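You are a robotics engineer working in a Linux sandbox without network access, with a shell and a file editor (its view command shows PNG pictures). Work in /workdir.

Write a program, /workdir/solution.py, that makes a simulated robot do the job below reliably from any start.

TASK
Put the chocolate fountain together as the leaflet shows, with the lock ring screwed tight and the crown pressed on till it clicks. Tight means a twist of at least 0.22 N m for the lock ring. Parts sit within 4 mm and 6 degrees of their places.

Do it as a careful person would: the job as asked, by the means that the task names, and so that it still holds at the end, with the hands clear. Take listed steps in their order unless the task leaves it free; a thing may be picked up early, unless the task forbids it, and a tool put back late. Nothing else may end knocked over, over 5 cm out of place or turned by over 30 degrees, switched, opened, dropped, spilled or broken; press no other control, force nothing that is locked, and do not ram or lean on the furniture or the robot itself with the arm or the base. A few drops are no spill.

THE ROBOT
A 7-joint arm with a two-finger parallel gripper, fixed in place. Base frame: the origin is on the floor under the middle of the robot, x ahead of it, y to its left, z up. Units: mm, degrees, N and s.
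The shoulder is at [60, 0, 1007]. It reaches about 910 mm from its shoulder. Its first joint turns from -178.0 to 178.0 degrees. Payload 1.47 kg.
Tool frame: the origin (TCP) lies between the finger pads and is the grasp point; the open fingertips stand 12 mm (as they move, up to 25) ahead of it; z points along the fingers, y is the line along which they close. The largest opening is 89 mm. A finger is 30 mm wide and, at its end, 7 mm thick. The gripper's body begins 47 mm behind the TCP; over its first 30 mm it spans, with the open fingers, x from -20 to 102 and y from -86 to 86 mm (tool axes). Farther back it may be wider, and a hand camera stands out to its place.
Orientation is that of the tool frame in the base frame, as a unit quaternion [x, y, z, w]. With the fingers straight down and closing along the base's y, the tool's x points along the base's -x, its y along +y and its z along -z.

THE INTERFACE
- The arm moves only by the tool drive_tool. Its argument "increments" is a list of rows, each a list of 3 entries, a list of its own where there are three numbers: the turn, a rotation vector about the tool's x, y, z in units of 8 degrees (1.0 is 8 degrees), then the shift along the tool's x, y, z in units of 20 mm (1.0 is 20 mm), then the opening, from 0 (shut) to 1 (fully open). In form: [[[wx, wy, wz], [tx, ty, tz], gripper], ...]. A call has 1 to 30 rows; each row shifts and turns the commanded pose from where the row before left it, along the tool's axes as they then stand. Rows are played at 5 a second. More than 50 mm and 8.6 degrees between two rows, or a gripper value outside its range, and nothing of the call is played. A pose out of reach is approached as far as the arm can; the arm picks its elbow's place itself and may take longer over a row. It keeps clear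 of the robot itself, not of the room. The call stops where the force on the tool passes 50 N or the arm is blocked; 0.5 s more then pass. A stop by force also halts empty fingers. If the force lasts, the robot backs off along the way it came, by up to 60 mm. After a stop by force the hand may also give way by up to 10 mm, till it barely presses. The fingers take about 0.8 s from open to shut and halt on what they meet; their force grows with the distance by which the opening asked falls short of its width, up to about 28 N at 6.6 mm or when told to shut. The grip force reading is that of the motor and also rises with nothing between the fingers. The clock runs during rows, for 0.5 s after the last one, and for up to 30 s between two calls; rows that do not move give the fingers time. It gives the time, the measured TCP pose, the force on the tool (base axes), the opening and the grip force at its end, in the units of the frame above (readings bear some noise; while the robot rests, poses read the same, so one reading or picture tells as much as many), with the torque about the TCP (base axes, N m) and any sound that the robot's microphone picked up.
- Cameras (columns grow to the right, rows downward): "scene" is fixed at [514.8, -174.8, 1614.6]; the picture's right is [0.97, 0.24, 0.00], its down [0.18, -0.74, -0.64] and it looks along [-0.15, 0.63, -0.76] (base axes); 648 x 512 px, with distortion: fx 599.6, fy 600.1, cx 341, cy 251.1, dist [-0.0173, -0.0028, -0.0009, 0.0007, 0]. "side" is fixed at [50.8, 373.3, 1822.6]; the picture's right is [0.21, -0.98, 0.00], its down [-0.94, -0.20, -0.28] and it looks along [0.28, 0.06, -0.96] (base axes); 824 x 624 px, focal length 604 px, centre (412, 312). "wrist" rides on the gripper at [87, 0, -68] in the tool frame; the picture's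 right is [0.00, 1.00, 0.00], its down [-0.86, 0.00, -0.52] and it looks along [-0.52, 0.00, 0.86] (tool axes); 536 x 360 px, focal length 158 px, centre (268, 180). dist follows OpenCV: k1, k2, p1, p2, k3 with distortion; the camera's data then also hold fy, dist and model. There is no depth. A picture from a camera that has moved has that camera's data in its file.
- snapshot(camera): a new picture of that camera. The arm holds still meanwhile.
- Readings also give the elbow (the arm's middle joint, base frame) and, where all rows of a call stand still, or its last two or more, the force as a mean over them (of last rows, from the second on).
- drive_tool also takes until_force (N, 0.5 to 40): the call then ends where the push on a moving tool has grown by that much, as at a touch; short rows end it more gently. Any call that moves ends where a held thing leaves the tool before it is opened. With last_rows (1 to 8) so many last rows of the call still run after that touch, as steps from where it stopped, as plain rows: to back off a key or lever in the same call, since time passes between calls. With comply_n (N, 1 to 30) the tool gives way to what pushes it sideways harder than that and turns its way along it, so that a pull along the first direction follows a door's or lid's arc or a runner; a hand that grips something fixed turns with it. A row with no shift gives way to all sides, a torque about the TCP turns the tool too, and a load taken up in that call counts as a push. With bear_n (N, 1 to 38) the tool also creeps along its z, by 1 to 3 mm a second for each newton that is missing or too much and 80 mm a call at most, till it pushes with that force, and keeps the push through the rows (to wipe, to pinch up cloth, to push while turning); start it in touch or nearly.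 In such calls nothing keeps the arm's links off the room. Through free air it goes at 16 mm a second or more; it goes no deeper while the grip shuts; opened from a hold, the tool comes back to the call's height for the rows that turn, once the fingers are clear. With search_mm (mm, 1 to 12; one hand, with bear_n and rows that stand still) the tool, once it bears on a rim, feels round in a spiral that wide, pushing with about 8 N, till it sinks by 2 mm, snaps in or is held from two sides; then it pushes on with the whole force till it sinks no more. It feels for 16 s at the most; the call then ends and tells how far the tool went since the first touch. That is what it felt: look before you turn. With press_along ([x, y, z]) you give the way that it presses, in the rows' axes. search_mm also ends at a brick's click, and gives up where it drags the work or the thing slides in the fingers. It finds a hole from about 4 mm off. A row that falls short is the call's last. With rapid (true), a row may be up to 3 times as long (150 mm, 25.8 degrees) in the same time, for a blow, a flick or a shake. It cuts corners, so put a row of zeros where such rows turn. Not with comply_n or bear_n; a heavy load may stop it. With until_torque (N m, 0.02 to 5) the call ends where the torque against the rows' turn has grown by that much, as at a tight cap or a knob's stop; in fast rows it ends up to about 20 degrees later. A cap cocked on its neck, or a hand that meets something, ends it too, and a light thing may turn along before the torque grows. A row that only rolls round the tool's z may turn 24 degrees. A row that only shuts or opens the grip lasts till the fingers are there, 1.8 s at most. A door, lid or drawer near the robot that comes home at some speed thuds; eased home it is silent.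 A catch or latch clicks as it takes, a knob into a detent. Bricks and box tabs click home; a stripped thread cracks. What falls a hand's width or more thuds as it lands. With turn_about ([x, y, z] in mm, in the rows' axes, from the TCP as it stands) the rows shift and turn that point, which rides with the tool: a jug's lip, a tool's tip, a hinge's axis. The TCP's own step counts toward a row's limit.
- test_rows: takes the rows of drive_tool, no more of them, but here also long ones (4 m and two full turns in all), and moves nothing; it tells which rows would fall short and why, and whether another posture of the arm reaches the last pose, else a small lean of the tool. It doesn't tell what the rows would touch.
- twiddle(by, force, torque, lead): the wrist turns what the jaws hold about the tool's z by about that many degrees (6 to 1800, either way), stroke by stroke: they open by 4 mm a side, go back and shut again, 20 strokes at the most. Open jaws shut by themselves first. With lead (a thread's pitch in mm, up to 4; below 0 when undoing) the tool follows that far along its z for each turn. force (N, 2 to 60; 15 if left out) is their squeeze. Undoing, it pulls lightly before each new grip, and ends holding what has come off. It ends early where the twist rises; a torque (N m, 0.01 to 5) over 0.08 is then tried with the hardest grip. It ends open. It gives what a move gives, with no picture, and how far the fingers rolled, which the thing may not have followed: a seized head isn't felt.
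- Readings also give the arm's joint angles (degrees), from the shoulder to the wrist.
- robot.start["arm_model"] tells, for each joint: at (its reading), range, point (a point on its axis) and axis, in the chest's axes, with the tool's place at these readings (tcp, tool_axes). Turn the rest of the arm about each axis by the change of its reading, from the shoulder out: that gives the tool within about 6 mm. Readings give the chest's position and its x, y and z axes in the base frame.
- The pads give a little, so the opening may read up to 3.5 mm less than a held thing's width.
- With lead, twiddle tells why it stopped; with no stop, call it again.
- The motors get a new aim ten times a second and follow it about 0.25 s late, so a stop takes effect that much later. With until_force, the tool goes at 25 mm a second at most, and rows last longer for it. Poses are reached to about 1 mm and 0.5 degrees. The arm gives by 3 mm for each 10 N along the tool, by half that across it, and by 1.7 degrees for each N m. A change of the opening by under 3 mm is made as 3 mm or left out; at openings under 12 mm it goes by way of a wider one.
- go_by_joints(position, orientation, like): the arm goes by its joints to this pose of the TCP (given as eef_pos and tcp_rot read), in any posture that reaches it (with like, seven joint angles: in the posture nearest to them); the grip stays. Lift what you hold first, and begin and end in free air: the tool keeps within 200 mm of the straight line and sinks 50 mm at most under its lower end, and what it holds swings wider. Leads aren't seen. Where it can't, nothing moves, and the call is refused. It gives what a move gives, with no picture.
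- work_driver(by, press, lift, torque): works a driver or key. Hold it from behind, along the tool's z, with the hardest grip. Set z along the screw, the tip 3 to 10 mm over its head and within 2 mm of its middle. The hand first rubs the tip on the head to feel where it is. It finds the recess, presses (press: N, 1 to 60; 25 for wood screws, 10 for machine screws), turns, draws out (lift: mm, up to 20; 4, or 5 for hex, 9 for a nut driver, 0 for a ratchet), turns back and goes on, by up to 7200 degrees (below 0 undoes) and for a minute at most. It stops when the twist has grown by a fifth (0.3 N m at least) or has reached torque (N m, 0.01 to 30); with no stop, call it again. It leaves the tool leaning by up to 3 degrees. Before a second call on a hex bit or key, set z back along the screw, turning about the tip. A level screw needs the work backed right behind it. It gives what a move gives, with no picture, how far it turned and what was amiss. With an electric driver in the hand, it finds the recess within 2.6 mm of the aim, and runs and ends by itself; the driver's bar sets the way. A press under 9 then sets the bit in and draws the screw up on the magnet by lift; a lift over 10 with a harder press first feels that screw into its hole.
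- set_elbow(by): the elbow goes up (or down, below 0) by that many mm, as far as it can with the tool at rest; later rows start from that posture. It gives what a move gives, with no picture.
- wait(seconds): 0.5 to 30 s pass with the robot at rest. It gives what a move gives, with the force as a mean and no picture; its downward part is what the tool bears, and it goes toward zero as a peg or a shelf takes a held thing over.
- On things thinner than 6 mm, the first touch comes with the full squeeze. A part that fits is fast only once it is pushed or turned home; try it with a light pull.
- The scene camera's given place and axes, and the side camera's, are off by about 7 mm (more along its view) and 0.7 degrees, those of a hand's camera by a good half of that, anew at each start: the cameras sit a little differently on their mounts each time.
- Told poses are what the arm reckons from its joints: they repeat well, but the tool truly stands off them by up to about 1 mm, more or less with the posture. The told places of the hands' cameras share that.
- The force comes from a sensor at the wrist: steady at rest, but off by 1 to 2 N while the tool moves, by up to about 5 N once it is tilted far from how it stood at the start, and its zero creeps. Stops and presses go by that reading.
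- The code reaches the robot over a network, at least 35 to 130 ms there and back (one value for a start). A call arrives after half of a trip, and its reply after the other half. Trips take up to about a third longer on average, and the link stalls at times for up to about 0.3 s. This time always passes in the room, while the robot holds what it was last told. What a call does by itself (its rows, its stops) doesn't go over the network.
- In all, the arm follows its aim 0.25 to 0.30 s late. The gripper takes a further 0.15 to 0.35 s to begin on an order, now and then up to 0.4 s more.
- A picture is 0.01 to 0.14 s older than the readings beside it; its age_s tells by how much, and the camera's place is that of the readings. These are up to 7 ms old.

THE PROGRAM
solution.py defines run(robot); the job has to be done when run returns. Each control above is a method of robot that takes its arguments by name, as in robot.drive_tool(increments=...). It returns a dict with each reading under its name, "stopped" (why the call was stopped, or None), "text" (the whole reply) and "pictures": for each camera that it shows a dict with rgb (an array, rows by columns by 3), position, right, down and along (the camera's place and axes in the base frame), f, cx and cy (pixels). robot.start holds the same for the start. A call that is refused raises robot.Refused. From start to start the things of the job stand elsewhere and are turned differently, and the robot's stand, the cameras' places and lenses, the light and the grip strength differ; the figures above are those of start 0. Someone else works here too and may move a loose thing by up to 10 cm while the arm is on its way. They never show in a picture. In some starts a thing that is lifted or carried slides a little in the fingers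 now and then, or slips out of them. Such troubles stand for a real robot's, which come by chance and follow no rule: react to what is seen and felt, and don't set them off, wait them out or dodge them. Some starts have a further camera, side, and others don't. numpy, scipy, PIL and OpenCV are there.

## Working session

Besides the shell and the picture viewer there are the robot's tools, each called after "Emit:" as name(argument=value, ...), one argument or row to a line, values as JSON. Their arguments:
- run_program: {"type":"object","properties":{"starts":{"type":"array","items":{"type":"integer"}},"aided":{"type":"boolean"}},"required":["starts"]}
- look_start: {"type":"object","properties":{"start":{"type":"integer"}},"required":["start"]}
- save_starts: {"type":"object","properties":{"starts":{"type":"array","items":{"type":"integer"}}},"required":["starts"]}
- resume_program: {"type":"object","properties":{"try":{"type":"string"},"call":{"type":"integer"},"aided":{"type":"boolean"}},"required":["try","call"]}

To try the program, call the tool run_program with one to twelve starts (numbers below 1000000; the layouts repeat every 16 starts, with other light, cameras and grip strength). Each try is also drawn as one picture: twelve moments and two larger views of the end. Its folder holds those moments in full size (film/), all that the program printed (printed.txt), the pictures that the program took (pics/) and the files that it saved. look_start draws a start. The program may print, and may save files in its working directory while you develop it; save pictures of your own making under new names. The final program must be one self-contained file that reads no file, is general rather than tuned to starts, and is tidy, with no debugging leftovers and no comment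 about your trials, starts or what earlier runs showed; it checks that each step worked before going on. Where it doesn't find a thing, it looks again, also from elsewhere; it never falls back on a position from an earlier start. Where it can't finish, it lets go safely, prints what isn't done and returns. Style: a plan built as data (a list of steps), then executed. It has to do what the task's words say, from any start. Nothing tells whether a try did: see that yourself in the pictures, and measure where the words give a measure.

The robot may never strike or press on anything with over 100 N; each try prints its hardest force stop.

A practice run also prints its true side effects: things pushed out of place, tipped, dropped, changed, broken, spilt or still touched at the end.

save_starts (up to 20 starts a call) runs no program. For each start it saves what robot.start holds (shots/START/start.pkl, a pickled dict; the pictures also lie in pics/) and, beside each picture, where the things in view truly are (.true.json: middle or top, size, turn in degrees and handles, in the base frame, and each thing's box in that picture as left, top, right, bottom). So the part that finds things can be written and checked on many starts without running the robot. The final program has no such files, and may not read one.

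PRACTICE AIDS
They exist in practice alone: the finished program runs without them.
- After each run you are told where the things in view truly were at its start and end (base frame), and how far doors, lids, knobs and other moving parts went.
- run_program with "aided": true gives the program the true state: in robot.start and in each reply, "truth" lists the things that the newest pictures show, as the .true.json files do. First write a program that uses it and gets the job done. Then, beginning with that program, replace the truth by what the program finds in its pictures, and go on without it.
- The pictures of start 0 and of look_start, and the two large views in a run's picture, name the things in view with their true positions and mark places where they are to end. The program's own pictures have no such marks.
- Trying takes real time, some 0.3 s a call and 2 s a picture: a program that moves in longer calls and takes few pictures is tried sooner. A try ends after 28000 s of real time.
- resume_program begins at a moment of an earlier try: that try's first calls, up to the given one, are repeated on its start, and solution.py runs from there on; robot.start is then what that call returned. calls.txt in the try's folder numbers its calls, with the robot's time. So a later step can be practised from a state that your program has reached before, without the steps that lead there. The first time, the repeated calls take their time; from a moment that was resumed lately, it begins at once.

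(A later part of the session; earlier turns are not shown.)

```bash
cd /workdir && cat t.sh; cat tmp/aug.sh; bash tmp/aug.sh 035 30 2>&1 | head -150
```

```text
#!/bin/bash
# t.sh run from to
d=runs/$1
awk -v a=${2:-0} -v b=${3:-9999} '/^#/{n=substr($1,2)+0} n>=a&&n<=b' $d/trace.txt | sed -e 's/mean force.*\]//' -e 's/: the force on the tool changed by as much.*/ F/' -e "s/{'until_force': \([0-9.]*\)}/uf\1/" -e 's/  */ /g' -e 's/, /,/g' -e 's/\[ /[/g' | cut -c1-${W:-230}
for d in runs/$1_*; do echo == $d; awk '/STEP place the auger/{f=1} f' $d/trace.txt | awk '/trouble/{f=1} f' | grep -E "fallen|route|sunk|grasp err|stopped|PRINT|'auger'" | sed 's/ F\[.*stopped in/ stop/; s/: the force.*//; s/.*.auger.: /TRUE /' | cut -c1-110 | awk '/route/{if(r++)next} !/route/{r=0} 1' | head -${2:-12}; done
== runs/035_start1000
== runs/035_start1003
PRINT trouble: sabotage
TRUE ([460.0, 266.0], 744.0, 38.0, 76)}
   > fallen auger 0.28 [465.04 261.95 778.72] [ 0.76 -0.63  0.14]
   > route auger 18 -179.99 -75.0 6.49 [ 29.  50.  51.  94. -27.  60.  78.]
   > grasp err [0.69 0.07 0.05] [-0.    0.03  0.16] width 22.8
TRUE ([460.0, 266.0], 789.0, 38.0, 76)}
#251 drive n21 {'until_force': 4} t456.9 p[223.2, 544.4, 795.5] stop row 21
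TRUE ([203.0, 542.0], 756.0, 98.0, 90)}
   > fallen auger 0.24 [204.99 541.88 773.51] [0.99 0.12 0.01]
   > route auger 0 181.08 90.0 48.19 [ 59.  23.  29. 108. -63. 111. -39.]
   > grasp err [-0.5  -0.02 -0.08] [ 0.2   0.   -0.19] width 11.5
TRUE ([204.0, 542.0], 801.0, 97.0, 90)}
TRUE ([334.0, 354.0], 992.0, 6.0, 1)}
TRUE ([334.0, 354.0], 988.0, 6.0, 1)}
TRUE ([552.0, 86.0], 1145.0, -109.0, 106)}
TRUE ([640.0, -63.0], 1145.0, -112.0, 101)}
TRUE ([636.0, 260.0], 1145.0, -55.0, 101)}
TRUE ([481.0, 338.0], 1146.0, -16.0, 95)}
TRUE ([482.0, 338.0], 1146.0, -16.0, 95)}
TRUE ([362.0, 390.0], 1145.0, -18.0, 110)}
TRUE ([279.0, 492.0], 1147.0, -50.0, 95)}
TRUE ([167.0, 623.0], 1146.0, 1.0, 101)}
TRUE ([-148.0, 545.0], 1146.0, 58.0, 101)}
TRUE ([19.0, 499.0], 1146.0, 64.0, 106)}
PRINT trouble: the fountain was not to be seen at its place
TRUE ([333.0, 354.0], 992.0, 6.0, 1)}
TRUE ([333.0, 354.0], 962.0, 6.0, 1)}
#337 drive n26 {'until_force': 5} t587.8 p[314.7, 366.7, 987.0] stop row 23
TRUE ([332.0, 353.0], 837.0, 4.0, 0)}
   > sunk -0.25
== runs/035_start1004
PRINT trouble: sabotage
TRUE ([613.0, -149.0], 753.0, -174.0, 85)}
   > fallen auger 0.5 [ 613.64 -149.96  772.76] [ 0.11 -0.99  0.08]
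   > route auger 19 179.66 -75.0 6.31 [-18.  42.  49. 105. -22.  54.  76.]
   > grasp err [-0.65  0.16  1.06] [ 0.05  0.06 -0.05] width 23.8
TRUE ([613.0, -149.0], 798.0, -174.0, 85)}
#202 drive n21 {'until_force': 4} t406.8 p[527.9, 257.3, 792.7] stop row 21
TRUE ([504.0, 279.0], 758.0, -128.0, 90)}
   > fallen auger 0.39 [503.31 279.29 773.84] [ 0.79 -0.61 -0.03]
   > route auger 1 0.43 90.0 41.37 [-10.  13.  33. 112. -54.  99. -44.]
   > grasp err [-0.22  0.51 -0.36] [ 0.15  0.11 -0.08] width 11.6
TRUE ([504.0, 279.0], 803.0, -128.0, 90)}
TRUE ([495.0, -72.0], 991.0, 155.0, 6)}
#252 drive n8 {'until_force': 6} t490.4 p[496.1, -46.4, 1121.2] stop row 8
PRINT trouble: stopped in row 8
TRUE ([492.0, -71.0], 991.0, 155.0, 6)}
#258 drive n8 {'until_force': 6} t498.5 p[495.2, -45.4, 1121.2] stop row 8
PRINT trouble: stopped in row 8
TRUE ([492.0, -72.0], 991.0, 154.0, 6)}
#264 drive n8 {'until_force': 6} t506.5 p[495.7, -46.7, 1121.3] stop row 7
PRINT trouble: stopped in row 7
TRUE ([493.0, -72.0], 990.0, 154.0, 6)}
#270 drive n8 {'until_force': 6} t514.5 p[495.0, -45.5, 1121.0] stop row 7
PRINT trouble: stopped in row 7
TRUE ([492.0, -72.0], 991.0, 154.0, 6)}
#276 drive n8 {'until_force': 6} t522.6 p[495.4, -46.3, 1121.3] stop row 8
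PRINT trouble: stopped in row 8
#282 drive n8 {'until_force': 6} t530.7 p[495.2, -46.2, 1121.2] stop row 8
PRINT trouble: stopped in row 8
#288 drive n8 {'until_force': 6} t538.7 p[495.3, -45.1, 1120.9] stop row 7
== runs/035_start40013
PRINT trouble: sabotage
TRUE ([526.0, 481.0], 752.0, -96.0, 90)}
   > fallen auger 0.39 [528.27 478.78 767.9 ] [ 0.99 -0.1  -0.02]
   > route auger 21 179.38 -30.0 34.31 [ 58.  47.  32.  86. -28.  56.  40.]
   > grasp err [ 0.48 -0.45  0.01] [-0.06  0.1   0.09] width 22.8
TRUE ([526.0, 480.0], 796.0, -95.0, 90)}
#200 drive n21 {'until_force': 4} t402.2 p[151.0, 619.5, 794.1] stop row 21
TRUE ([165.0, 642.0], 758.0, -32.0, 90)}
   > fallen auger 0.4 [164.41 639.58 774.89] [0.53 0.85 0.01]
   > route auger 4 0.77 -90.0 57.62 [ 87.  58.  -4.  72. -81. 118. 128.]
   > grasp err [-0.33 -0.02 -0.61] [0.1  0.15 0.03] width 12.0
TRUE ([165.0, 641.0], 803.0, -33.0, 90)}
TRUE ([380.0, 486.0], 992.0, 162.0, 1)}
TRUE ([380.0, 486.0], 987.0, 162.0, 0)}
TRUE ([438.0, 184.0], 1112.0, -164.0, 75)}
TRUE ([534.0, 41.0], 1123.0, -153.0, 80)}
TRUE ([505.0, 246.0], 1124.0, -95.0, 80)}
TRUE ([418.0, 249.0], 1135.0, -35.0, 85)}
TRUE ([418.0, 249.0], 1135.0, -36.0, 85)}
TRUE ([265.0, 314.0], 1102.0, -86.0, 69)}
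TRUE ([143.0, 429.0], 1135.0, -71.0, 84)}
TRUE ([143.0, 429.0], 1134.0, -71.0, 84)}
TRUE ([104.0, 507.0], 1123.0, -41.0, 79)}
TRUE ([-94.0, 451.0], 1123.0, 16.0, 79)}
TRUE ([75.0, 421.0], 1112.0, -1.0, 74)}
PRINT trouble: the fountain was not to be seen at its place
TRUE ([381.0, 485.0], 993.0, 158.0, 1)}
TRUE ([381.0, 485.0], 963.0, 158.0, 1)}
#286 drive n26 {'until_force': 5} t543.7 p[359.3, 499.7, 980.3] stop row 21
TRUE ([379.0, 486.0], 843.0, 157.0, 1)}
== runs/035_start40017
PRINT trouble: sabotage
TRUE ([655.0, -248.0], 750.0, -91.0, 85)}
   > fallen auger 0.54 [ 655.43 -248.55  771.28] [-0.95 -0.31  0.08]
   > route auger 19 179.51 -90.0 9.08 [-11.  56.  57.  93. -35.  58.  97.]
   > grasp err [-0.31  0.88  0.08] [-0.06 -0.06 -0.07] width 22.8
TRUE ([656.0, -249.0], 794.0, -91.0, 85)}
TRUE ([511.0, 374.0], 758.0, 45.0, 90)}
   > route auger 1 359.33 90.0 41.24 [ 13.   7.  32. 118. -51.  97. -44.]
   > grasp err [-0.06 -0.29  0.18] [-0.06  0.14 -0.17] width 12.0
TRUE ([512.0, 374.0], 803.0, 45.0, 90)}
TRUE ([459.0, 86.0], 992.0, -62.0, 0)}
TRUE ([459.0, 86.0], 987.0, -62.0, 0)}
TRUE ([495.0, -253.0], 1151.0, -164.0, 90)}
TRUE ([466.0, -422.0], 1138.0, 179.0, 85)}
TRUE ([670.0, -169.0], 1136.0, -142.0, 84)}
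TRUE ([599.0, -12.0], 1124.0, -113.0, 79)}
TRUE ([544.0, 108.0], 1153.0, -54.0, 94)}
TRUE ([543.0, 238.0], 1123.0, -149.0, 79)}
TRUE ([541.0, 410.0], 1137.0, -87.0, 84)}
TRUE ([249.0, 552.0], 1132.0, -52.0, 82)}
TRUE ([250.0, 552.0], 1132.0, -52.0, 82)}
TRUE ([346.0, 411.0], 1145.0, -26.0, 87)}
PRINT trouble: the fountain was not to be seen at its place
TRUE ([459.0, 84.0], 991.0, -73.0, 3)}
TRUE ([459.0, 84.0], 962.0, -73.0, 3)}
#292 drive n26 {'until_force': 5} t522.7 p[453.4, 107.0, 991.9] stop row 23
TRUE ([458.0, 87.0], 837.0, -74.0, 0)}
   > sunk -0.21
PRINT the fountain is put together
```

```bash
cd /workdir && W=260 ./t.sh 035_start1004 236 266; echo; echo ======; grep -n "PRINT" runs/035_start1000/trace.txt | head -20; cat src/e_plan.py
```

```text
#236 test every row is in reach 
#237 drive n11 t461.2 p[563.2,232.9,1020.9] F[0.3,-0.1,-0.3] T[0.05,0.05,0.0] w88.4 g0.0 
#238 drive n1 t463.1 p[563.2,232.9,1020.9] F[0.4,-0.1,-0.5] T[0.07,0.06,0.01] w24.4 g0.1 
#239 snap 
 > again auger 0.35 8.8 [440.06 328.14 776.34]
#240 drive n15 uf6 t471.7 p[563.7,233.0,836.9] F[0.5,0.0,-0.4] T[0.04,0.08,0.02] w24.4 g0.2 
#241 snap 
 > again auger 0.21 8.86 [440.4 328.36 776.34]
#242 drive n12 uf6 t474.9 p[563.5,232.7,791.0] F[0.6,-0.1,-0.5] T[0.06,0.1,0.02] w24.4 g0.0 
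#243 snap 
 > again auger 0.27 0.89 [440.55 328.08 776.35]
#244 drive n1 t476.6 p[563.5,232.7,791.1] F[0.6,0.0,-0.4] T[0.05,0.09,0.03] w11.6 g27.9 
 > grasp err [-0.22 0.51 -0.36] [0.15 0.11 -0.08] width 11.6
#245 drive n7 uf6 t479.4 p[563.6,233.1,836.4] F[0.5,0.1,-1.0] T[0.04,0.09,0.02] w11.6 g27.7 
#246 snap {'auger': ([504.0,279.0],803.0,-128.0,90)}
#247 drive n8 t481.8 p[564.3,232.3,1021.5] F[0.4,0.1,-0.6] T[0.02,0.05,0.01] w11.6 g27.9 
#248 drive n16 t485.6 p[498.5,-46.8,1142.5] F[0.6,-0.3,-0.9] T[-0.03,0.06,-0.11] w11.6 g28.4 
#249 drive n3 uf6 t486.9 p[498.3,-46.6,1146.6] F[0.6,-0.3,-1.0] T[-0.04,0.06,-0.1] w11.6 g28.0 
#250 snap {'auger': ([495.0,-72.0],991.0,155.0,6)}
 > fountain [492.89 -65.33 832.52] [0. 0. 0. 0.36]
#251 drive n3 uf6 t488.3 p[497.5,-45.9,1145.2] F[0.7,-0.3,-0.9] T[-0.03,0.07,-0.12] w11.6 g27.7 
#252 drive n8 uf6 t490.4 p[496.1,-46.4,1121.2] F[0.4,0.0,-0.2] T[0.0,0.08,-0.11] w11.6 g28.0 stopped in row 8 F
PRINT trouble: stopped in row 8 F
#253 drive n7 uf6 t492.4 p[496.4,-46.6,1142.2] F[0.6,-0.4,-1.2] T[-0.06,0.06,-0.11] w11.6 g28.0 
#254 drive n3 t493.7 p[496.5,-46.7,1142.2] F[0.6,-0.2,-1.2] T[-0.07,0.06,-0.11] w11.6 g28.7 
#255 drive n3 uf6 t494.9 p[495.6,-45.8,1146.4] F[0.7,-0.3,-1.1] T[-0.05,0.06,-0.12] w11.6 g28.0 
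#256 snap {'auger': ([492.0,-71.0],991.0,155.0,6)}
 > fountain [492.67 -65.34 832.54] [0. 0. 0. 0.36]
#257 drive n3 uf6 t496.3 p[495.4,-45.8,1145.0] F[0.7,-0.2,-1.0] T[-0.04,0.07,-0.11] w11.6 g27.4 
#258 drive n8 uf6 t498.5 p[495.2,-45.4,1121.2] F[0.6,0.1,0.1] T[-0.02,0.08,-0.11] w11.6 g27.9 stopped in row 8 F
PRINT trouble: stopped in row 8 F
#259 drive n7 uf6 t500.5 p[495.1,-45.6,1141.6] F[0.8,-0.2,-0.9] T[-0.04,0.08,-0.13] w11.6 g27.8 
#260 drive n3 t501.7 p[495.8,-46.4,1141.6] F[0.7,-0.4,-1.0] T[-0.03,0.07,-0.12] w11.6 g27.6 
#261 drive n3 uf6 t503.0 p[496.1,-46.7,1146.3] F[0.7,-0.2,-1.2] T[-0.07,0.07,-0.12] w11.6 g28.1 
#262 snap {'auger': ([492.0,-72.0],991.0,154.0,6)}
 > fountain [492.76 -65.77 832.61] [0. 0. 0. 0.35]
#263 drive n3 uf6 t504.4 p[496.1,-46.7,1146.3] F[0.7,-0.1,-1.0] T[-0.06,0.06,-0.12] w11.6 g27.9 
#264 drive n8 uf6 t506.5 p[495.7,-46.7,1121.3] F[0.8,0.1,0.2] T[-0.05,0.06,-0.11] w11.6 g28.1 stopped in row 7 F
PRINT trouble: stopped in row 7 F
#265 drive n7 uf6 t508.6 p[495.6,-47.0,1142.0] F[0.5,-0.2,-1.1] T[-0.06,0.05,-0.1] w11.6 g27.7 
#266 drive n3 t509.8 p[496.2,-46.3,1141.7] F[0.7,-0.3,-1.1] T[-0.05,0.06,-0.11] w11.6 g27.8 

======
100:PRINT trouble: stopped in row 8: the held thing left the tool; the commanded pose is now the measured one
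141:PRINT trouble: the lock ring is not to be seen
181:PRINT trouble: the lock ring is not to be seen
236:PRINT trouble: the lock ring is out of reach
277:PRINT trouble: the lock ring is not to be seen
323:PRINT trouble: the lock ring is not where it was
379:PRINT trouble: the lock ring is out of reach
426:PRINT trouble: the lock ring is not where it was
430:PRINT not done: place the lock ring, screw the lock ring, place the tower, place the auger
# -------------------------------------------------------------------------------------- plan

@dataclass(frozen=True)
class Grip:
    """How the fingers take a part."""

    width: float            # of the part between the pads
    spot: tuple             # (radius, z) of the point of the part that lies midway between them
    tilts: tuple            # of the hand, to choose from
    pad: tuple = (0, 10)    # where the spot lies on the pads: (x, distance from the fingertips)
    roll: float = 0.0       # slope of the gripped wall
    play: float = 0.12      # how far the camera may correct the hold; 0 where the fingers hide it
    room: float = 24.0      # how much wider than the part the fingers open
    slides: tuple = (0,)    # of the spot along the part's axis, to choose from

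    @property
    def opening(self):
        return self.width + self.room

    @property
    def contact(self):
        """The spot, in the tool's frame."""
        return pose((self.pad[0], 0, fingertip(self.width) - self.pad[1]))

    def holds(self):
        """The poses of the tool, in the part's frame, to choose from."""
        radius, z = self.spot
        contacts = [pose((0, side * radius, z + slide)) @ hand_pose(tilt, -side * self.roll)
                    for tilt, slide, side in product(self.tilts, self.slides, (-1, 1) if radius else (1,))]
        return np.array(contacts) @ inv(self.contact)


@dataclass(frozen=True)
class Step:
    """One thing that the leaflet asks for."""

    action: str             # place, screw or press
    part: Part
    grip: Grip
    onto: Part              # the part that it is lined up with
    seat: float             # height of its foot over the table when the step is done
    slack: float            # any higher than this over its seat, it has caught on something
    stops: tuple = ()       # heights over the seat at which it is looked at and lined up
    mouth: float = 0.0      # z of the place on the part that has to be in line

    def __str__(self):
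        return f"{self.action} the {self.part.name}"


def collar_grip(width, tilt):
    """A tier is held by its collar with the pads' corners, the hand tilted to let the tower pass."""
    return Grip(width, (0, 21.5), (tilt,), pad=(-15, 1))


BASIN_GRIP = Grip(5.6, (86.5, 32), tilts=(0,), roll=16.5, play=0.6)
RING_GRIP = Grip(54, (0, 8), tilts=(0, 12, 24), pad=(0, 0.5))
TOWER_GRIP = Grip(32, (0, 118), tilts=(0, 10, 20, 30))
AUGER_GRIP = Grip(12, (0, 144), tilts=(0, 10, 20, 30), play=0)
CROWN_GRIP = Grip(54, (0, 26.5), tilts=(0, 10, 20))
TIPS_ON_RIM = Grip(41, (0, 27), tilts=(0, 15), pad=(0, 0))

PLAN = [
    Step("place", BASIN, BASIN_GRIP, BASE, seat=58, slack=8, stops=(90, 60)),
    Step("place", RING, RING_GRIP, BASE, seat=71, slack=3, stops=(46, 15)),
    Step("screw", RING, RING_GRIP, BASE, seat=62, slack=3),
    Step("place", TOWER, TOWER_GRIP, BASE, seat=78, slack=9, stops=(70, 28)),
    Step("place", AUGER, AUGER_GRIP, TOWER, seat=82, slack=12, stops=(155, 125), mouth=20),
    Step("place", LARGE_TIER, collar_grip(52, 63), TOWER, seat=98, slack=9, stops=(160, 106, 38), mouth=17),
    Step("place", MEDIUM_TIER, collar_grip(46, 50), TOWER, seat=130, slack=9, stops=(128, 74, 38), mouth=17),
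    Step("place", SMALL_TIER, collar_grip(40, 45), TOWER, seat=162, slack=9, stops=(96, 42), mouth=17),
    Step("place", CROWN, CROWN_GRIP, TOWER, seat=203.5, slack=4.5, stops=(52, 17)),
    Step("press", CROWN, TIPS_ON_RIM, TOWER, seat=202, slack=3),
]

# How a part that has fallen over is taken, by the number of quarter turns that it leans.
SIDEWAYS = (-60, -45, 60, 75, 90, 105)
RESCUE_GRIPS = {(TOWER, 1): Grip(32, (0, 118), SIDEWAYS, pad=(0, 7)),
                (RING, 1): Grip(54, (0, 8), (60,)),
                (RING, 2): Grip(54, (0, 6), (150,), pad=(0, 0)),
                (CROWN, 1): Grip(54, (0, 26.5), (-30, 45, 60)),
                (CROWN, 2): Grip(39, (0, 6), (150,), pad=(0, 0))}
# A fallen auger cannot be stood up: it is laid clear, and goes into the tower held from the side.
FLIGHTS_GRIP = Grip(24, (0, 70), (-105, -90, -75, 75, 90, 105), pad=(0, 6), play=0, room=9,
                    slides=(-36, -18, 0, 18, 36))
KNOB_GRIP = Grip(12, (0, 144), (-75, -60, 60, 75, 105), pad=(0, 2), play=0, room=12)

THREAD_PITCH = 3.0
TIGHT = 0.35        # N m that the lock ring has to bear, safely more than the task asks
STROKE_END = 75.0   # how far the camera swings to either side while the hand screws
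FOUND = 0.15        # least likeness of a part that is really there
FAINT = 0.12        # enough for the best match of a part that has to be somewhere
MOVED = 4.5         # a part that is seen this far from its place has been moved
ATTEMPTS = 8

# Viewpoints for finding the parts: (bearing from the middle of the work, distance from the
# shoulder, swing of the camera from straight out, tilt).
SWEEP = [(-36, 450, -50, 30), (-55, 520, -30, 25), (-28, 560, 0, 25), (-18, 480, 35, 20),
         (0, 420, 0, 35),
         (18, 480, -35, 20), (28, 560, 0, 25), (55, 520, 30, 25), (36, 450, 50, 30)]
ASIDE = (0, 12, -12)  # turns of the whole sweep, for looking again from elsewhere
```

```bash
cd /workdir && cat src/a_head.py src/f_scene.py src/g_route.py
```

```text
"""Puts the chocolate fountain together in the order of its leaflet.

Every part is a body of revolution, so the hand camera finds it by fitting its circular edges:
on the table, between the fingers and on the fountain.  PLAN lists the steps and run() executes
them.  Lengths are in mm, angles in degrees, forces in N; a pose is a 4 x 4 matrix.
"""
from dataclasses import dataclass
from itertools import product

import cv2
import numpy as np
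from numpy.linalg import inv, norm
from scipy.spatial.transform import Rotation

UP = np.array([0.0, 0.0, 1.0])


class Trouble(Exception):
    """A step did not go as it should."""


# ---------------------------------------------------------------------------------- geometry

def pose(shift=(0, 0, 0), turn=(0, 0, 0)):
    """The pose, or stack of poses, with this position and this rotation vector."""
    shift, turn = np.broadcast_arrays(np.asarray(shift, float), np.asarray(turn, float))
    result = np.zeros(shift.shape[:-1] + (4, 4))
    matrices = Rotation.from_rotvec(np.radians(turn).reshape(-1, 3)).as_matrix()
    result[..., :3, :3] = matrices.reshape(shift.shape + (3,))
    result[..., :3, 3] = shift
    result[..., 3, 3] = 1
    return result


def place_of(frame):
    return frame[..., :3, 3]


def turn_of(frame):
    vectors = Rotation.from_matrix(frame[..., :3, :3].reshape(-1, 3, 3)).as_rotvec(degrees=True)
    return vectors.reshape(frame.shape[:-2] + (3,))


def carry(frame, points):
    """Points given in a frame, in the axes that the frame is given in."""
    return np.asarray(points) @ np.swapaxes(frame[..., :3, :3], -1, -2) + frame[..., None, :3, 3]


def raised(frame, height):
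    return pose(np.multiply.outer(height, UP)) @ frame


def at_height(frame, height):
    return raised(frame, height - frame[..., 2, 3])


def spin(angle):
    return pose(turn=np.multiply.outer(angle, UP))


def wrapped(angle):
    return (angle + 180) % 360 - 180


def heading(vector):
    return np.degrees(np.arctan2(vector[..., 1], vector[..., 0]))


def lean_of(frame):
    return np.degrees(np.arccos(np.clip(frame[2, 2], -1, 1)))


def lies(frame):
    return lean_of(frame) > 45


def hand_pose(tilt=0.0, roll=0.0):
    """Fingers down with the camera toward +x; tilt swings the fingertips toward +x."""
    return pose(turn=(180, 0, 0)) @ pose(turn=(0, tilt, 0)) @ pose(turn=(roll, 0, 0))


# ------------------------------------------------------------------------------------- scene

class Scene:
    """Where the loose parts and the fountain are, as last seen by the hand camera."""

    def __init__(self, robot, arm):
        self.robot, self.arm = robot, arm
        self.mount = inv(arm.tool) @ camera_pose(robot.start["pictures"]["wrist"])
        self.table = TABLE_HEIGHT
        self.places = {}
        self.built = [BASE]
        self.in_hand = {}
        self.first_seen = {}
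        self.last_seen = {}
        overview = robot.start["pictures"]["scene"]
        distance = (self.table - overview["position"][2]) / overview["along"][2]
        self.bearing = arm.chain.bearing(overview["position"] + distance * overview["along"])

    def look(self):
        picture = self.robot.snapshot(camera="wrist")["pictures"]["wrist"]
        held = [(part, self.arm.tool @ frame) for part, frame in self.in_hand.items()]
        return View(picture, self.arm.tool, self.mount, self.arm.width, held)

    def things(self, but=None):
        return [(part, frame) for part, frame in self.places.items() if part is not but]

    def fountain(self):
        return [(part, self.places[part]) for part in self.built]

    def missing(self):
        return [part for part in PARTS if part not in self.places and part not in self.in_hand]

    def lose(self, part):
        self.last_seen[part] = part.middle(self.places.pop(part))

    def top(self, but=None):
        """The height of the tallest thing."""
        return max((frame[2, 3] + part.height for part, frame in self.things(but)), default=0)

    def seat(self, step):
        """The pose that the step's part has when it is home."""
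        axis = carry(self.places[step.onto], [step.onto.height * UP])[0]
        return pose((*axis[:2], self.places[BASE][2, 3] + step.seat))

    def viewpoint(self, offset, radius, swing, tilt):
        height = max(self.table + 255, self.top() + 60 + sum(part.height for part in self.in_hand))
        bearing = self.bearing + offset
        point = self.arm.chain.point_at(radius, bearing, height)
        return pose(point) @ spin(bearing + swing) @ hand_pose(tilt)

    def rest_pose(self):
        return raised(self.viewpoint(*SWEEP[0]), 50)

    def unfold_arm(self):
        offset, _, swing, _ = SWEEP[0]
        self.arm.unfold(self.rest_pose(), self.bearing + offset, swing)

    def sweep(self, aside=0):
        """Takes a picture from each viewpoint in reach, all of them turned aside by so many degrees."""
        views = []
        for offset, *rest in SWEEP:
            viewpoint = self.viewpoint(offset + aside, *rest)
            if self.arm.reaches(viewpoint):
                self.arm.travel(viewpoint)
                views.append(self.look())
        return views

    def survey(self):
        """Finds all parts, the clearest first, and from them where the camera sits on the hand."""
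        self.unfold_arm()
        for aside in ASIDE:
            views = self.sweep(aside)
            self.remount(views, mount_from_fingers(views))
            for least in (2 * FOUND, 1.4 * FOUND, FAINT):
                for part in self.missing():
                    self.enter(part, [self.search(part, views)], least)
                self.calibrate(views)
            if not self.missing():
                self.places[CUP] = self.places[AUGER]
                self.first_seen = {part: place_of(frame) for part, frame in self.things()}
                self.bearing = self.arm.chain.bearing(self.first_seen[BASE])
                return
        raise Trouble("not found: " + ", ".join(part.name for part in self.missing()))

    def remount(self, views, mount):
        self.mount = mount
        for view in views:
            view.mount = mount

    def taken(self, but=None):
        """The circles, (middle, radius) each, in which no further part can stand."""
        circles = [(part.middle(frame), part.radius + 5) for part, frame in self.things(but)]
        return circles + [(self.arm.chain.shoulder, STAND_RADIUS)]

    def search(self, part, views):
        """The best match, (pose, likeness), for a part that stands upright anywhere on the table."""
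        height = self.table + (0 if part is BASE else TRAY_FLOOR)
        middle = pose(self.arm.chain.point_at(500, self.bearing, height))
        frame, score = find(AT_FIRST.get(part, part), views, [middle], 650, self.things(), self.taken())
        dbg("search", part.name, float(score), place_of(frame))
        return at_height(frame, height), score

    def search_near(self, part, views, spot, extent, height=TRAY_FLOOR / 2):
        """The best match round a spot; the part may lean or lie there, about so high over the table."""
        stances = list(part.stances(np.array([*spot[:2], self.table + height])))
        frame, score = find(part, views, stances, extent, self.things(), self.taken(but=CUP),
                            spread=(3, 3, 3, 4, 4, 4))
        floors = [pose((*part.middle(frame)[:2], self.table + floor)) for floor in (0, TRAY_FLOOR)]
        upright, upright_score = find(part, views, floors, 4, self.things())
        dbg("near", part.name, float(score), part.middle(frame).round(1), lean_of(frame).round(1), "upright", float(upright_score))
        return upright if upright_score > 0.8 * score else frame, score

    def enter(self, part, matches, least):
        """Takes the best match for the part's place, if good enough; standing is likelier than lying."""
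        frame, score = max(matches, key=lambda match: match[1] * (1 if lies(match[0]) else 1.5))
        if score > least:
            self.places[part] = frame

    def calibrate(self, views):
        """Fits the camera's mount, the table's height and the parts' places to all views at once."""
        things = self.things()
        spread = ([(3, 3, 3), (0.6, 0.6, 0.6), (0.3, 0.3, 0.3), (0.01, 0.01, 5)]
                  + [(0.3, 0.3, 0.3)] * len(views) + [(5, 5, 0.1)] * len(things))

        def unpack(values):
            blocks = np.moveaxis(values.reshape(*values.shape[:-1], -1, 3), -2, 0)
            shift, turn, finger_error, table, *rest = blocks
            return (self.mount @ pose(shift, turn), finger_error, rest[:len(views)],
                    [table + move for move in rest[len(views):]])

        def part_frame(values, i, k):
            mount, _, arm_errors, moves = unpack(values)
            return inv(views[i].tool @ mount) @ pose(moves[k] - arm_errors[i]) @ things[k][1]

        def finger_frame(values):
            mount, finger_error, _, _ = unpack(values)
            return inv(mount) @ pose(finger_error)

        sights = [(view, *gripper_edges(), finger_frame) for view in views]
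        for (i, view), (k, (part, frame)) in product(enumerate(views), enumerate(things)):
            edges = view.edges_of(AT_FIRST.get(part, part), frame, self.things(but=part))
            sights.append((view, *edges, lambda values, i=i, k=k: part_frame(values, i, k)))
        mount, _, _, moves = unpack(fit(sights, np.ravel(spread)))
        self.remount(views, mount)
        for (part, frame), move in zip(things, moves):
            self.places[part] = pose(move) @ frame
            self.table += move[2] / len(things)
        dbg("calibrated", place_of(mount), "table", self.table)

    def still_there(self, part, views):
        """Whether a loose part is where it was; its place is made more exact on the way."""
        before, others = self.places[part], self.things(but=part)
        frame, score = find(part, views, [before], 15, others)
        self.places[part] = refine([(part, before)], views, pose(place_of(before)),
                                   (0.3, 0.3, 0.05, *NO_TURN), others) @ before
        dbg("again", part.name, float(score), norm(place_of(frame - before)), place_of(self.places[part]))
        return score > 1.3 * FOUND and norm(place_of(frame - before)) < MOVED

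    def is_home(self, step, views):
        """Whether the views show the step's part on its seat."""
        _, score = find(step.part, views, [self.seat(step)], 3, self.things())
        dbg("placed", float(score), place_of(_ - self.seat(step)))
        return score > FOUND

    def build_in(self, step, views):
        """Counts the step's part to the fountain."""
        self.places[step.part] = self.seat(step)
        self.built.append(step.part)
        self.follow_fountain(views, step.part)

    def find_loose_parts(self, views, extent, least):
        """Finds the parts that have moved or are missing.  The auger can stand nowhere but in its cup."""
        for part, frame in self.things():
            stays = part in (*self.built, CUP) or part is AUGER and not lies(frame)
            if not stays and not self.still_there(part, views):
                self.lose(part)
        for part in self.missing():
            if part is AUGER:
                cup, fall = place_of(self.places[CUP]), self.last_seen[part]
                matches = [self.search_near(part, views, cup, 18, height) for height in (4, 11, 18)]
                matches.append(find_fallen_auger(views, np.array([*fall[:2], cup[2]]), self.things()))
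                dbg("fallen auger", float(matches[-1][1]), AUGER.middle(matches[-1][0]), matches[-1][0][:3, 2])
            else:
                matches = [self.search_near(part, views, self.last_seen[part], extent),
                           self.search(part, views)]
            self.enter(part, matches, least)

    def find_fountain(self, views):
        """Finds the fountain again, and returns whether it has stayed where it was."""
        landmark = BASIN if BASIN in self.built else BASE
        before = self.places[landmark]
        frame, score = find(landmark, views, [before], 150)
        dbg("landmark", float(score), place_of(frame))
        if score < FOUND:
            raise Trouble("the fountain is not to be seen")
        shift = place_of(frame - before) * (1, 1, 0)
        for part in self.built:
            self.places[part] = pose(shift) @ self.places[part]
        return norm(shift) < MOVED

    def follow_fountain(self, views, target):
        """Updates where the fountain stands, the target part in particular; False if it has gone."""
        others = self.things()
        motion = refine(self.fountain(), views, self.places[BASE], (0.7, 0.7, 0.3, *NO_TURN), others)
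        dbg("fountain", place_of(motion @ self.places[target]), np.array([likeness(p, motion @ f, views, others) for p, f in self.fountain()]))
        least = 1.6 * FOUND if BASIN in self.built else FOUND
        if max(likeness(part, motion @ frame, views, others) for part, frame in self.fountain()) < least:
            return False
        for part in self.built:
            self.places[part] = motion @ self.places[part]
        frame = self.places[target]
        self.places[target] = refine([(target, frame)], views, frame, (0.3, 0.3, 0.01, *NO_TURN),
                                     others, reaches=(1.5, 1.0)) @ frame
        return True


# ------------------------------------------------------------------------------------ routes

@dataclass(frozen=True)
class Route:
    """The poses of the tool on the way of a step."""

    over_part: np.ndarray
    grasp: np.ndarray
    lifted: np.ndarray
    over_seat: np.ndarray
    seated: np.ndarray


def awkwardness(chain, scene, part, grip, joints, aim):
    """For each posture, how near it comes to the end of a joint's range or to touching a thing."""
    def short_of(margin, wanted):
        return (np.maximum(1 - margin / wanted, 0) ** 2).reshape(len(joints), -1).max(1)

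    tool, points, axes = chain.forward(joints)
    cost = 3 * norm(place_of(tool - aim), axis=1)
    cost += 20 * short_of(np.minimum(joints - chain.limits[:, 0], chain.limits[:, 1] - joints), 35)
    cost += 20 * short_of(joints[:, 3] - 25, 35) + 4 * short_of(np.abs(joints[:, 5]), 25)
    hand = hand_spheres(grip.opening)
    elbow, wrist = points[:, 3], points[:, 5]
    links = [wrist + side * 40 * axes[:, 5] for side in (-1, 1)]
    links += [wrist + share * (elbow - wrist) for share in (0.25, 0.5, 1.0)]
    centres = np.concatenate([carry(tool, hand[:, :3]), np.stack(links, 1)], 1)
    radii = np.r_[hand[:, 3], [55] * len(links)]
    of_arm = np.arange(len(radii)) >= len(hand)
    of_body = np.flatnonzero(hand[:, 2] < -55)
    heights = centres[..., 2] - radii - scene.table
    cost += 30 * short_of(heights[:, of_arm], 70) + 60 * short_of(heights[:, of_body] - TRAY_RIM, 12)
    column = np.hypot(chain.radius(centres), np.maximum(centres[..., 2] - chain.shoulder[2], 0))
    cost += 30 * short_of(column[:, :-2] - radii[:-2] - 85, 60)
    for other, frame in scene.things(but=part):
        gaps = other.distance(carry(inv(frame), centres)) - radii
        cost += 30 * short_of(gaps[:, of_arm], 50)
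        if other not in scene.built or lies(scene.places[part]):
            cost += 40 * short_of(gaps, 25)
    return cost


def plan_route(arm, scene, part, grip, seat, blocked):
    """Chooses from which side, and how tilted, the hand takes a part and sets it down on a seat.

    It avoids the directions and places of the grasps that were blocked before.
    """
    chain, start, holds = arm.chain, scene.places[part], grip.holds()
    widest = 150 if max(grip.tilts) <= 30 else 90
    swings = np.linspace(-widest, widest, 13)
    sides = chain.bearing(place_of(start)) + swings
    if lies(start):
        sides = heading(-start[2, :3]) + np.arange(0, 360, 20 if lean_of(start) > 135 else 180)
    choice, first, second = map(np.array, zip(*product(range(len(holds)), sides, swings)))
    grasp = start @ spin(first) @ holds[choice]
    seated = (pose(part.middle(seat)) @ spin(chain.bearing(place_of(seat)) + second)
              @ pose(-part.middle(seat)) @ seat @ holds[choice])
    over_seat = raised(seated, scene.top(but=part) + (50 if lies(seat) else 20) - seat[2, 3])
    over_part = at_height(grasp, scene.top() + 55)
    lifted = over_part if lies(start) else at_height(grasp, over_seat[:, 2, 3])
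    ways = np.stack([over_part, grasp, lifted, over_seat, seated], 1)
    joints, here = np.tile(arm.joints, (len(ways), 1)), np.tile(arm.tool, (len(ways), 1, 1))
    cost = 0.05 * np.degrees(np.arccos(-holds[choice, 2, 2]))
    for tool in blocked:
        cost += 10 * (grasp[:, :3, 1] @ tool[:3, 1]) ** 8 + 5 * (grasp[:, :3, 0] @ tool[:3, 0])
        cost += 15 * (norm(place_of(grasp - tool)[:, :2], axis=1) < 12)
    for leg, count in enumerate((12, 6, 3, 12, 4)):
        worst = np.zeros(len(ways))
        for share in np.linspace(0, 1, count + 1)[1:]:
            aim = chain.between(here, ways[:, leg], share)
            before, joints = joints, chain.follow(joints, aim)
            worst = np.maximum(worst, awkwardness(chain, scene, part, grip, joints, aim))
            cost += norm(joints - before, axis=1) / 150
        cost += worst
        here = ways[:, leg]
    for i in np.argsort(cost)[:15]:
        dbg("route", part.name, choice[i], first[i], second[i], cost[i], joints[i].round())
        if cost[i] < 250 and arm.reaches(*ways[i]):
            return Route(*ways[i])
    raise Trouble(f"the {part.name} is out of reach")
```

```bash
cd /workdir && ls runs/035_start1004/ runs/035_start1004/pics | head -120 | tr '\n' ' '; grep -n "snapshot" runs/035_start1004/calls.txt | sed -n '60,100p' | cut -c1-80 | tr '\n' ';'; W=220 ./t.sh 035_start1000 50 110
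```

```text
runs/035_start1004/: calls.txt film film.png log.pkl pics printed.txt solution.py trace.txt  runs/035_start1004/pics: 000_scene.json 000_scene.png 000_side.json 000_side.png 000_wrist.json 000_wrist.png 005_wrist.json 005_wrist.png 008_wrist.json 008_wrist.png 012_wrist.json 012_wrist.png 015_wrist.json 015_wrist.png 018_wrist.json 018_wrist.png 022_wrist.json 022_wrist.png 025_wrist.json 025_wrist.png 029_wrist.json 029_wrist.png 032_wrist.json 032_wrist.png 037_wrist.json 037_wrist.png 040_wrist.json 040_wrist.png 042_wrist.json 042_wrist.png 046_wrist.json 046_wrist.png 051_wrist.json 051_wrist.png 055_wrist.json 055_wrist.png 059_wrist.json 059_wrist.png 062_wrist.json 062_wrist.png 068_wrist.json 068_wrist.png 071_wrist.json 071_wrist.png 073_wrist.json 073_wrist.png 077_wrist.json 077_wrist.png 082_wrist.json 082_wrist.png 085_wrist.json 085_wrist.png 089_wrist.json 089_wrist.png 092_wrist.json 092_wrist.png 096_wrist.json 096_wrist.png 146_wrist.json 146_wrist.png 149_wrist.json 149_wrist.png 151_wrist.json 151_wrist.png 154_wrist.json 154_wrist.png 159_wrist.json 159_wrist.png 162_wrist.json 162_wrist.png 165_wrist.json 165_wrist.png 169_wrist.json 169_wrist.png 173_wrist.json 173_wrist.png 175_wrist.json 175_wrist.png 177_wrist.json 177_wrist.png 181_wrist.json 181_wrist.png 194_wrist.json 194_wrist.png 197_wrist.json 197_wrist.png 200_wrist.json 200_wrist.png 203_wrist.json 203_wrist.png 206_wrist.json 206_wrist.png 209_wrist.json 209_wrist.png 213_wrist.json 213_wrist.png 216_wrist.json 216_wrist.png 219_wrist.json 219_wrist.png 224_wrist.json 224_wrist.png 226_wrist.json 226_wrist.png 228_wrist.json 228_wrist.png 232_wrist.json 232_wrist.png 246_wrist.json 235:235 442.3 s snapshot;239:239 463.2 s snapshot;241:241 471.8 s snapshot;243:243 475.1 s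 snapshot;246:246 479.6 s snapshot;250:250 487.0 s snapshot;256:256 495.0 s snapshot;262:262 503.1 s snapshot;268:268 511.1 s snapshot;274:274 519.2 s snapshot;280:280 527.2 s snapshot;286:286 535.3 s snapshot;293:293 555.5 s snapshot;#50 drive n1 t93.6 p[481.2,314.6,859.3] F[-0.2,0.2,0.0] T[-0.01,-0.01,0.0] w29.9 g0.1 
#51 drive n8 t95.8 p[480.6,314.2,976.5] F[-0.3,0.2,0.2] T[-0.01,-0.04,-0.02] w29.9 g0.0 
#52 snap {'basin': ([398.0,344.0],813.0,-121.0,0)}
 > placed 0.6 [0.11 0.2 0.75]
 > fountain [397.27 343.25 813.6 ] [0.44 0.6 ]
 > STEP place the lock ring
 > route lock ring 0 119.54 75.0 2.15 [-14. 22. 62. 123. -25. 50. -57.]
#53 test every row is in reach 
#54 drive n11 t100.8 p[215.6,418.6,975.1] F[-0.1,0.1,-0.3] T[0.0,-0.01,0.0] w29.9 g0.0 
#55 drive n1 t102.5 p[215.5,418.6,975.1] F[0.1,0.2,-0.4] T[-0.02,0.01,0.01] w78.3 g0.1 
#56 snap 
 > again lock ring 0.5 0.49 [216.27 418.16 761.32]
#57 drive n12 uf6 t109.4 p[215.9,418.2,828.8] F[-0.2,0.1,-0.2] T[-0.01,-0.02,0.0] w78.3 g0.0 
#58 snap 
 > again lock ring 0.41 1.12 [216.18 418.46 761.32]
#59 drive n10 uf6 t112.1 p[215.8,418.7,790.2] F[-0.1,0.2,-0.4] T[-0.01,-0.01,-0.01] w78.3 g0.1 
#60 snap 
 > again lock ring 0.33 1.46 [216.05 418.81 761.32]
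#61 drive n1 t114.4 p[215.9,418.8,790.4] F[-0.3,0.1,-0.3] T[-0.01,-0.03,0.01] w52.5 g27.4 
 > grasp err [-0.07 0.13 -0.33] [0.21 0.14 0.2 ] width 52.5
#62 drive n7 uf6 t117.2 p[216.3,418.6,835.2] F[-0.3,0.1,-0.7] T[0.0,-0.02,0.01] w52.5 g27.9 
#63 snap {'lock ring': ([216.0,419.0],806.0,-44.0,0)}
 > hold [-0.06 0.06 0.17] [-0.05 -0.04 -0. ] 0.48 centre [216.35 418.64 814.3 ] lean 0.07
#64 drive n6 t119.1 p[216.3,417.8,971.0] F[0.0,0.1,-0.5] T[0.0,0.02,-0.01] w51.9 g27.7 
#65 drive n8 t121.2 p[398.0,343.1,970.7] F[-0.5,0.1,-0.6] T[-0.01,-0.07,0.01] w29.9 g2.6 heard: thud | stopped in row 8: the held thing left the tool; the commanded pose is now the measured one
PRINT trouble: stopped in row 8: the held thing left the tool; the commanded pose is now the measured one
#66 drive n1 t123.0 p[398.0,343.4,970.9] F[-0.1,0.3,-0.5] T[-0.04,0.0,0.0] w78.0 g0.0 
#67 drive n3 t124.2 p[397.7,343.4,975.9] F[-0.1,0.1,-0.3] T[-0.01,-0.02,0.0] w78.0 g0.0 
#68 drive n1 t125.4 p[397.7,343.4,975.8] F[-0.3,0.2,-0.3] T[-0.01,-0.04,-0.01] w88.7 g0.1 
#69 drive n23 t130.6 p[503.5,73.9,1059.8] F[0.1,0.3,-1.4] T[-0.1,-0.06,-0.02] w88.7 g0.0 
#70 go_by n0 t132.3 p[504.0,74.1,1060.0] F[0.0,0.1,-1.2] T[-0.05,-0.06,0.0] w88.7 g0.0 
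#71 test every row is in reach {'lock ring': ([398.0,344.0],826.0,-45.0,0)}
#72 drive n4 t133.7 p[503.7,74.2,1010.7] F[-0.2,0.1,-1.7] T[-0.08,-0.11,0.01] w88.7 g0.0 
#73 snap 
#74 test every row is in reach 
#75 drive n8 t136.1 p[572.3,-86.4,1011.3] F[0.1,0.0,-1.3] T[-0.03,-0.05,0.0] w88.7 g0.1 
#76 snap 
#77 test every row is in reach 
#78 drive n10 t138.8 p[593.5,168.1,1010.1] F[0.1,-0.2,-0.9] T[0.05,-0.03,0.01] w88.7 g0.0 
#79 snap 
#80 test every row is in reach 
#81 drive n8 t141.2 p[485.4,221.2,1009.9] F[-0.1,0.0,-0.4] T[0.03,-0.01,-0.01] w88.7 g0.0 
#82 snap 
#83 test every row is in reach 
#84 drive n7 t143.3 p[354.1,299.7,1010.0] F[0.2,-0.4,-0.9] T[0.1,-0.03,0.04] w88.7 g0.1 
#85 snap 
#86 test every row is in reach 
#87 drive n7 t145.5 p[274.0,429.5,1009.9] F[-0.2,-0.1,-0.7] T[0.02,-0.04,0.01] w88.7 g0.1 
#88 snap 
#89 test every row is in reach 
#90 drive n8 t147.8 p[218.5,536.6,1010.3] F[0.0,0.0,-0.2] T[0.02,0.01,-0.01] w88.7 g0.0 
#91 snap 
#92 test every row is in reach 
#93 drive n10 t150.6 p[-34.6,510.5,1010.3] F[-0.4,0.1,0.3] T[-0.02,-0.05,-0.02] w88.7 g0.0 
#94 snap 
#95 test every row is in reach 
#96 drive n8 t152.9 p[126.6,445.3,1009.9] F[-0.5,-0.1,0.6] T[-0.01,-0.06,-0.03] w88.7 g0.1 
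#97 snap 
 > landmark 0.51 [397. 343.52 813.4 ]
 > again large tier 0.57 0.55 [699.13 178.44 761.18]
 > again medium tier 0.5 0.56 [595.95 61.36 761.35]
 > again small tier 0.49 0.54 [538.07 172.94 761.25]
 > again crown 0.41 1.04 [156.97 475.56 761.17]
 > again tower 0.31 1.49 [98.61 532.21 761.1 ]
 > near lock ring 0.1 [492.5 365.8 786.7] 90.9 upright 0.0
 > search lock ring 0.07 [439.59 126.73 759.77]
PRINT trouble: the lock ring is not to be seen
#98 drive n1 t179.2 p[126.7,445.3,1009.9] F[-0.6,0.0,0.7] T[-0.03,-0.09,-0.04] w78.0 g0.1 
#99 drive n1 t180.4 p[126.7,445.3,1009.9] F[-0.4,0.0,0.6] T[-0.01,-0.07,-0.03] w88.7 g0.0 
#100 drive n24 t185.9 p[502.9,74.1,1060.2] F[0.1,0.2,-1.5] T[-0.08,-0.08,-0.02] w88.7 g0.1 
#101 go_by n0 t187.5 p[504.1,73.8,1060.6] F[0.0,0.2,-1.7] T[-0.09,-0.09,0.0] w88.7 g0.0 
#102 test every row is in reach 
#103 drive n6 t189.3 p[478.1,165.0,1010.1] F[0.2,0.1,-1.3] T[-0.04,-0.07,0.0] w88.7 g0.0 
#104 snap 
#105 test every row is in reach 
#106 drive n8 t191.7 p[579.2,22.8,1009.9] F[0.2,0.1,-1.3] T[-0.03,-0.05,0.0] w88.7 g0.0 
#107 snap 
#108 test every row is in reach 
#109 drive n10 t194.4 p[546.8,276.1,1010.3] F[0.1,-0.2,-1.0] T[0.05,-0.04,0.01] w88.7 g0.0 
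#110 snap 
```

```bash
cd /workdir && cat src/d_arm.py; grep -n "def track" -A22 src/c_vision.py
```

```text
# --------------------------------------------------------------------------------------- arm

class Chain:
    """The arm's kinematics, for stacks of postures."""

    def __init__(self, start):
        model = start["arm_model"]
        chest = pose(start["chest position"])
        chest[:3, :3] = np.transpose(start["chest axes"])
        self.zero = np.array(model["at"])
        self.limits = np.array(model["range"])
        self.points = carry(chest, model["point"])
        self.axes = np.array(model["axis"]) @ chest[:3, :3].T
        tool_turn = Rotation.from_matrix(np.transpose(model["tool_axes"])).as_rotvec(degrees=True)
        self.tool = chest @ pose(model["tcp"], tool_turn)
        self.shoulder = self.points[0]

    def forward(self, joints):
        """The tool's pose, and a point and the direction of each joint's axis."""
        links = pose(turn=(joints - self.zero)[..., None] * self.axes)
        links[..., :3, 3] = self.points - (links[..., :3, :3] @ self.points[..., None])[..., 0]
        for i in range(1, 7):
            links[..., i, :, :] = links[..., i - 1, :, :] @ links[..., i, :, :]
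        points = (links[..., :3, :3] @ self.points[..., None])[..., 0] + place_of(links)
        axes = (links[..., :3, :3] @ self.axes[..., None])[..., 0]
        return links[..., 6, :, :] @ self.tool, points, axes

    def follow(self, joints, target):
        """The postures that least joint motion leads to on a short way to the target poses."""
        for _ in range(3):
            tool, points, axes = self.forward(joints)
            levers = np.cross(axes, place_of(tool)[:, None] - points) / 300
            jacobian = np.concatenate([levers, axes], -1)
            error = np.concatenate([np.degrees((place_of(target) - place_of(tool)) / 300),
                                    turn_of(target @ inv(tool))], -1)
            normal = jacobian.transpose(0, 2, 1) @ jacobian + 1e-3 * np.eye(6)
            joints = joints + (jacobian @ np.linalg.solve(normal, error[..., None]))[..., 0]
        return joints

    def bearing(self, point):
        return heading(point - self.shoulder)

    def radius(self, point):
        return norm((point - self.shoulder)[..., :2], axis=-1)

    def point_at(self, radius, bearing, height):
        angle = np.radians(bearing)
        return np.stack(np.broadcast_arrays(self.shoulder[0] + radius * np.cos(angle),
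                                            self.shoulder[1] + radius * np.sin(angle), height), -1)

    def between(self, first, last, share):
        """The tool part of the way between two poses, on an arc round the shoulder.

        The camera never passes between the hand and the shoulder, where the last joint ends.
        """
        stances, leans = [], []
        for tool in (first, last):
            point, facing = place_of(tool), heading(tool[..., :3, 1]) + 90
            bearing = self.bearing(point)
            stances.append(np.stack([self.radius(point), bearing, point[..., 2],
                                     wrapped(facing - bearing)], -1))
            leans.append(spin(-facing) @ pose(turn=turn_of(tool)))
        radius, bearing, height, swing = np.moveaxis(
            (1 - share) * stances[0] + share * stances[1], -1, 0)
        lean = leans[0] @ pose(turn=share * turn_of(inv(leans[0]) @ leans[1]))
        return pose(self.point_at(radius, bearing, height)) @ spin(bearing + swing) @ lean


class Arm:
    """Moves the tool, and keeps its newest readings and the pose that it was last told."""

    def __init__(self, robot):
        self.robot = robot
        self.chain = Chain(robot.start)
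        self.heard = ""
        self.note(robot.start)
        self.opening = min(self.width / FULL_OPENING, 1.0)

    def note(self, reply):
        turn = Rotation.from_quat(reply["tcp_rot"]).as_rotvec(degrees=True)
        self.told = self.tool = pose(reply["eef_pos"], turn)
        self.joints = np.array(reply["joint angles"])
        self.force = np.array(reply["ft_force"])
        self.torque = np.array(reply["wrist_torque"])
        self.width = reply["width"]
        self.heard += str(reply.get("heard") or "")
        return reply

    @property
    def swing(self):
        """How far the camera is turned to the left of straight out from the shoulder."""
        return wrapped(heading(self.tool[:3, 1]) + 90 - self.chain.bearing(place_of(self.tool)))

    def rows(self, poses):
        """The rows that lead through the poses.  The robot takes shifts in tenths of a mm."""
        here, rows = self.told, []
        for target in poses:
            step = inv(here) @ target
            shift, turn = place_of(step).round(1), turn_of(step).round(2)
            here = here @ pose(shift, turn)
            rows.append([(turn / 8).tolist(), (shift / 20).tolist(), self.opening])
        return rows

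    def drive(self, poses, **options):
        """Plays one row for each pose; returns why the robot stopped short, if it did."""
        for i in range(0, len(poses), 30):
            batch = poses[i:i + 30]
            stopped = self.note(self.robot.drive_tool(increments=self.rows(batch), **options))["stopped"]
            if stopped:
                return stopped
            lag = inv(batch[-1]) @ self.tool
            if "bear_n" not in options:
                if norm(place_of(lag)) > 15 or norm(turn_of(lag)) > 4:
                    return "the arm fell short of its aim"
                share = 0.2 if norm(self.force) < 3.5 else 0.0
                self.told = batch[-1] @ pose(share * place_of(lag), share * turn_of(lag))
        return None

    def line(self, target, step=20.0, **options):
        """Moves straight to the target, by so many mm a row, and settles there."""
        change = inv(self.told) @ target
        shift, turn = place_of(change), turn_of(change)
        count = int(max(norm(shift) / step, norm(turn) / 6)) + 1
        shares = np.minimum(np.arange(1, count + 3)[:, None] / count, 1)
        return self.drive(list(self.told @ pose(shares * shift, shares * turn)), **options)

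    def travel(self, *targets):
        """Moves through free air by way of the targets, and makes sure that it got there."""
        poses = []
        for first, last in zip([self.told, *targets], targets):
            samples = np.array([self.chain.between(first, last, s) for s in np.linspace(0, 1, 9)])
            steps = inv(samples[:-1]) @ samples[1:]
            rows = max(norm(place_of(steps), axis=1).max() / 35, norm(turn_of(steps), axis=1).max() / 8)
            count = int(8 * rows) + 1
            poses += [self.chain.between(first, last, (i + 1) / count) for i in range(count)]
        stopped = self.drive(poses + poses[-1:] * 2)
        if stopped:
            raise Trouble(stopped)

    def roll(self, angle, step, pitch=0.0, **options):
        """Turns the tool about its z by so many degrees a row, following a thread of this pitch."""
        angles = np.linspace(0, angle, int(np.ceil(abs(angle) / step)) + 1)[1:]
        return self.drive([self.told @ raised(spin(a), pitch * a / 360) for a in angles], **options)

    def feel_for_hole(self, force):
        """Bears down and feels round in a spiral till what is held sinks in."""
        down = -self.tool[2, :3]
        return self.drive([self.told] * 2, bear_n=force, search_mm=4, press_along=down.tolist())

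    def unfold(self, target, bearing, swing):
        """Goes to a pose by the joints, into the plain posture with the elbow up."""
        orientation = Rotation.from_matrix(target[:3, :3]).as_quat().tolist()
        self.note(self.robot.go_by_joints(position=place_of(target).tolist(), orientation=orientation,
                                          like=[float(bearing), -20, 0, 120, 0, 50, -float(swing)]))

    def grip(self, width):
        self.opening = min(width / FULL_OPENING, 1.0)
        self.drive([self.told])

    def reaches(self, *targets):
        """Whether the arm could travel by way of the targets."""
        poses = [self.chain.between(first, last, share) for first, last in zip([self.told, *targets], targets)
                 for share in (0.2, 0.4, 0.6, 0.8, 1.0)]
        return "fall short" not in self.robot.test_rows(increments=self.rows(poses))["text"]


156:def track(part, frame, view, pivot, play, others):
157-    """The pose of a held part, which may have slid down in the fingers."""
158-    matches = []
159-    for drop in (0, 3, 6, 9, 12, -3):
160-        start = raised(frame, -drop)
161-        spread = (play, play, 0.5 + play, play, play, play)
162-        found = refine([(part, start)], [view], pivot, spread, others) @ start
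163-        matches.append((found, likeness(part, found, [view], others)))
164-    best = max(matches, key=lambda match: match[1])
165-    return best[0] if best[1] > matches[0][1] + 0.05 else matches[0][0]
166-
167-
168-def likely_poses(part, views, stance, extent, step, count):
169-    """The best rough matches, (pose, score) each, for a pose shifted level by up to the extent."""
170-    offsets = np.arange(-extent, extent + step / 2, step)
171-    grid = np.stack(np.meshgrid(offsets, offsets, [0]), -1).reshape(-1, 3)
172-    spots, turn = place_of(stance) + grid[norm(grid, axis=1) <= extent], pose(turn=turn_of(stance))
173-    total, seen = np.zeros(len(spots)), np.full(len(spots), 8.0 * len(views))
174-    for view in views:
175-        to_eye = carry(inv(turn), place_of(view.camera) - spots)
176-        zones = norm(to_eye[:, :2], axis=1) // 30 + 1j * (to_eye[:, 2] // 30)
177-        middles = view.pixels(carry(inv(view.camera), spots + part.middle(turn)))
178-        in_view = (np.abs(middles - view.centre) < view.centre).all(1)
```

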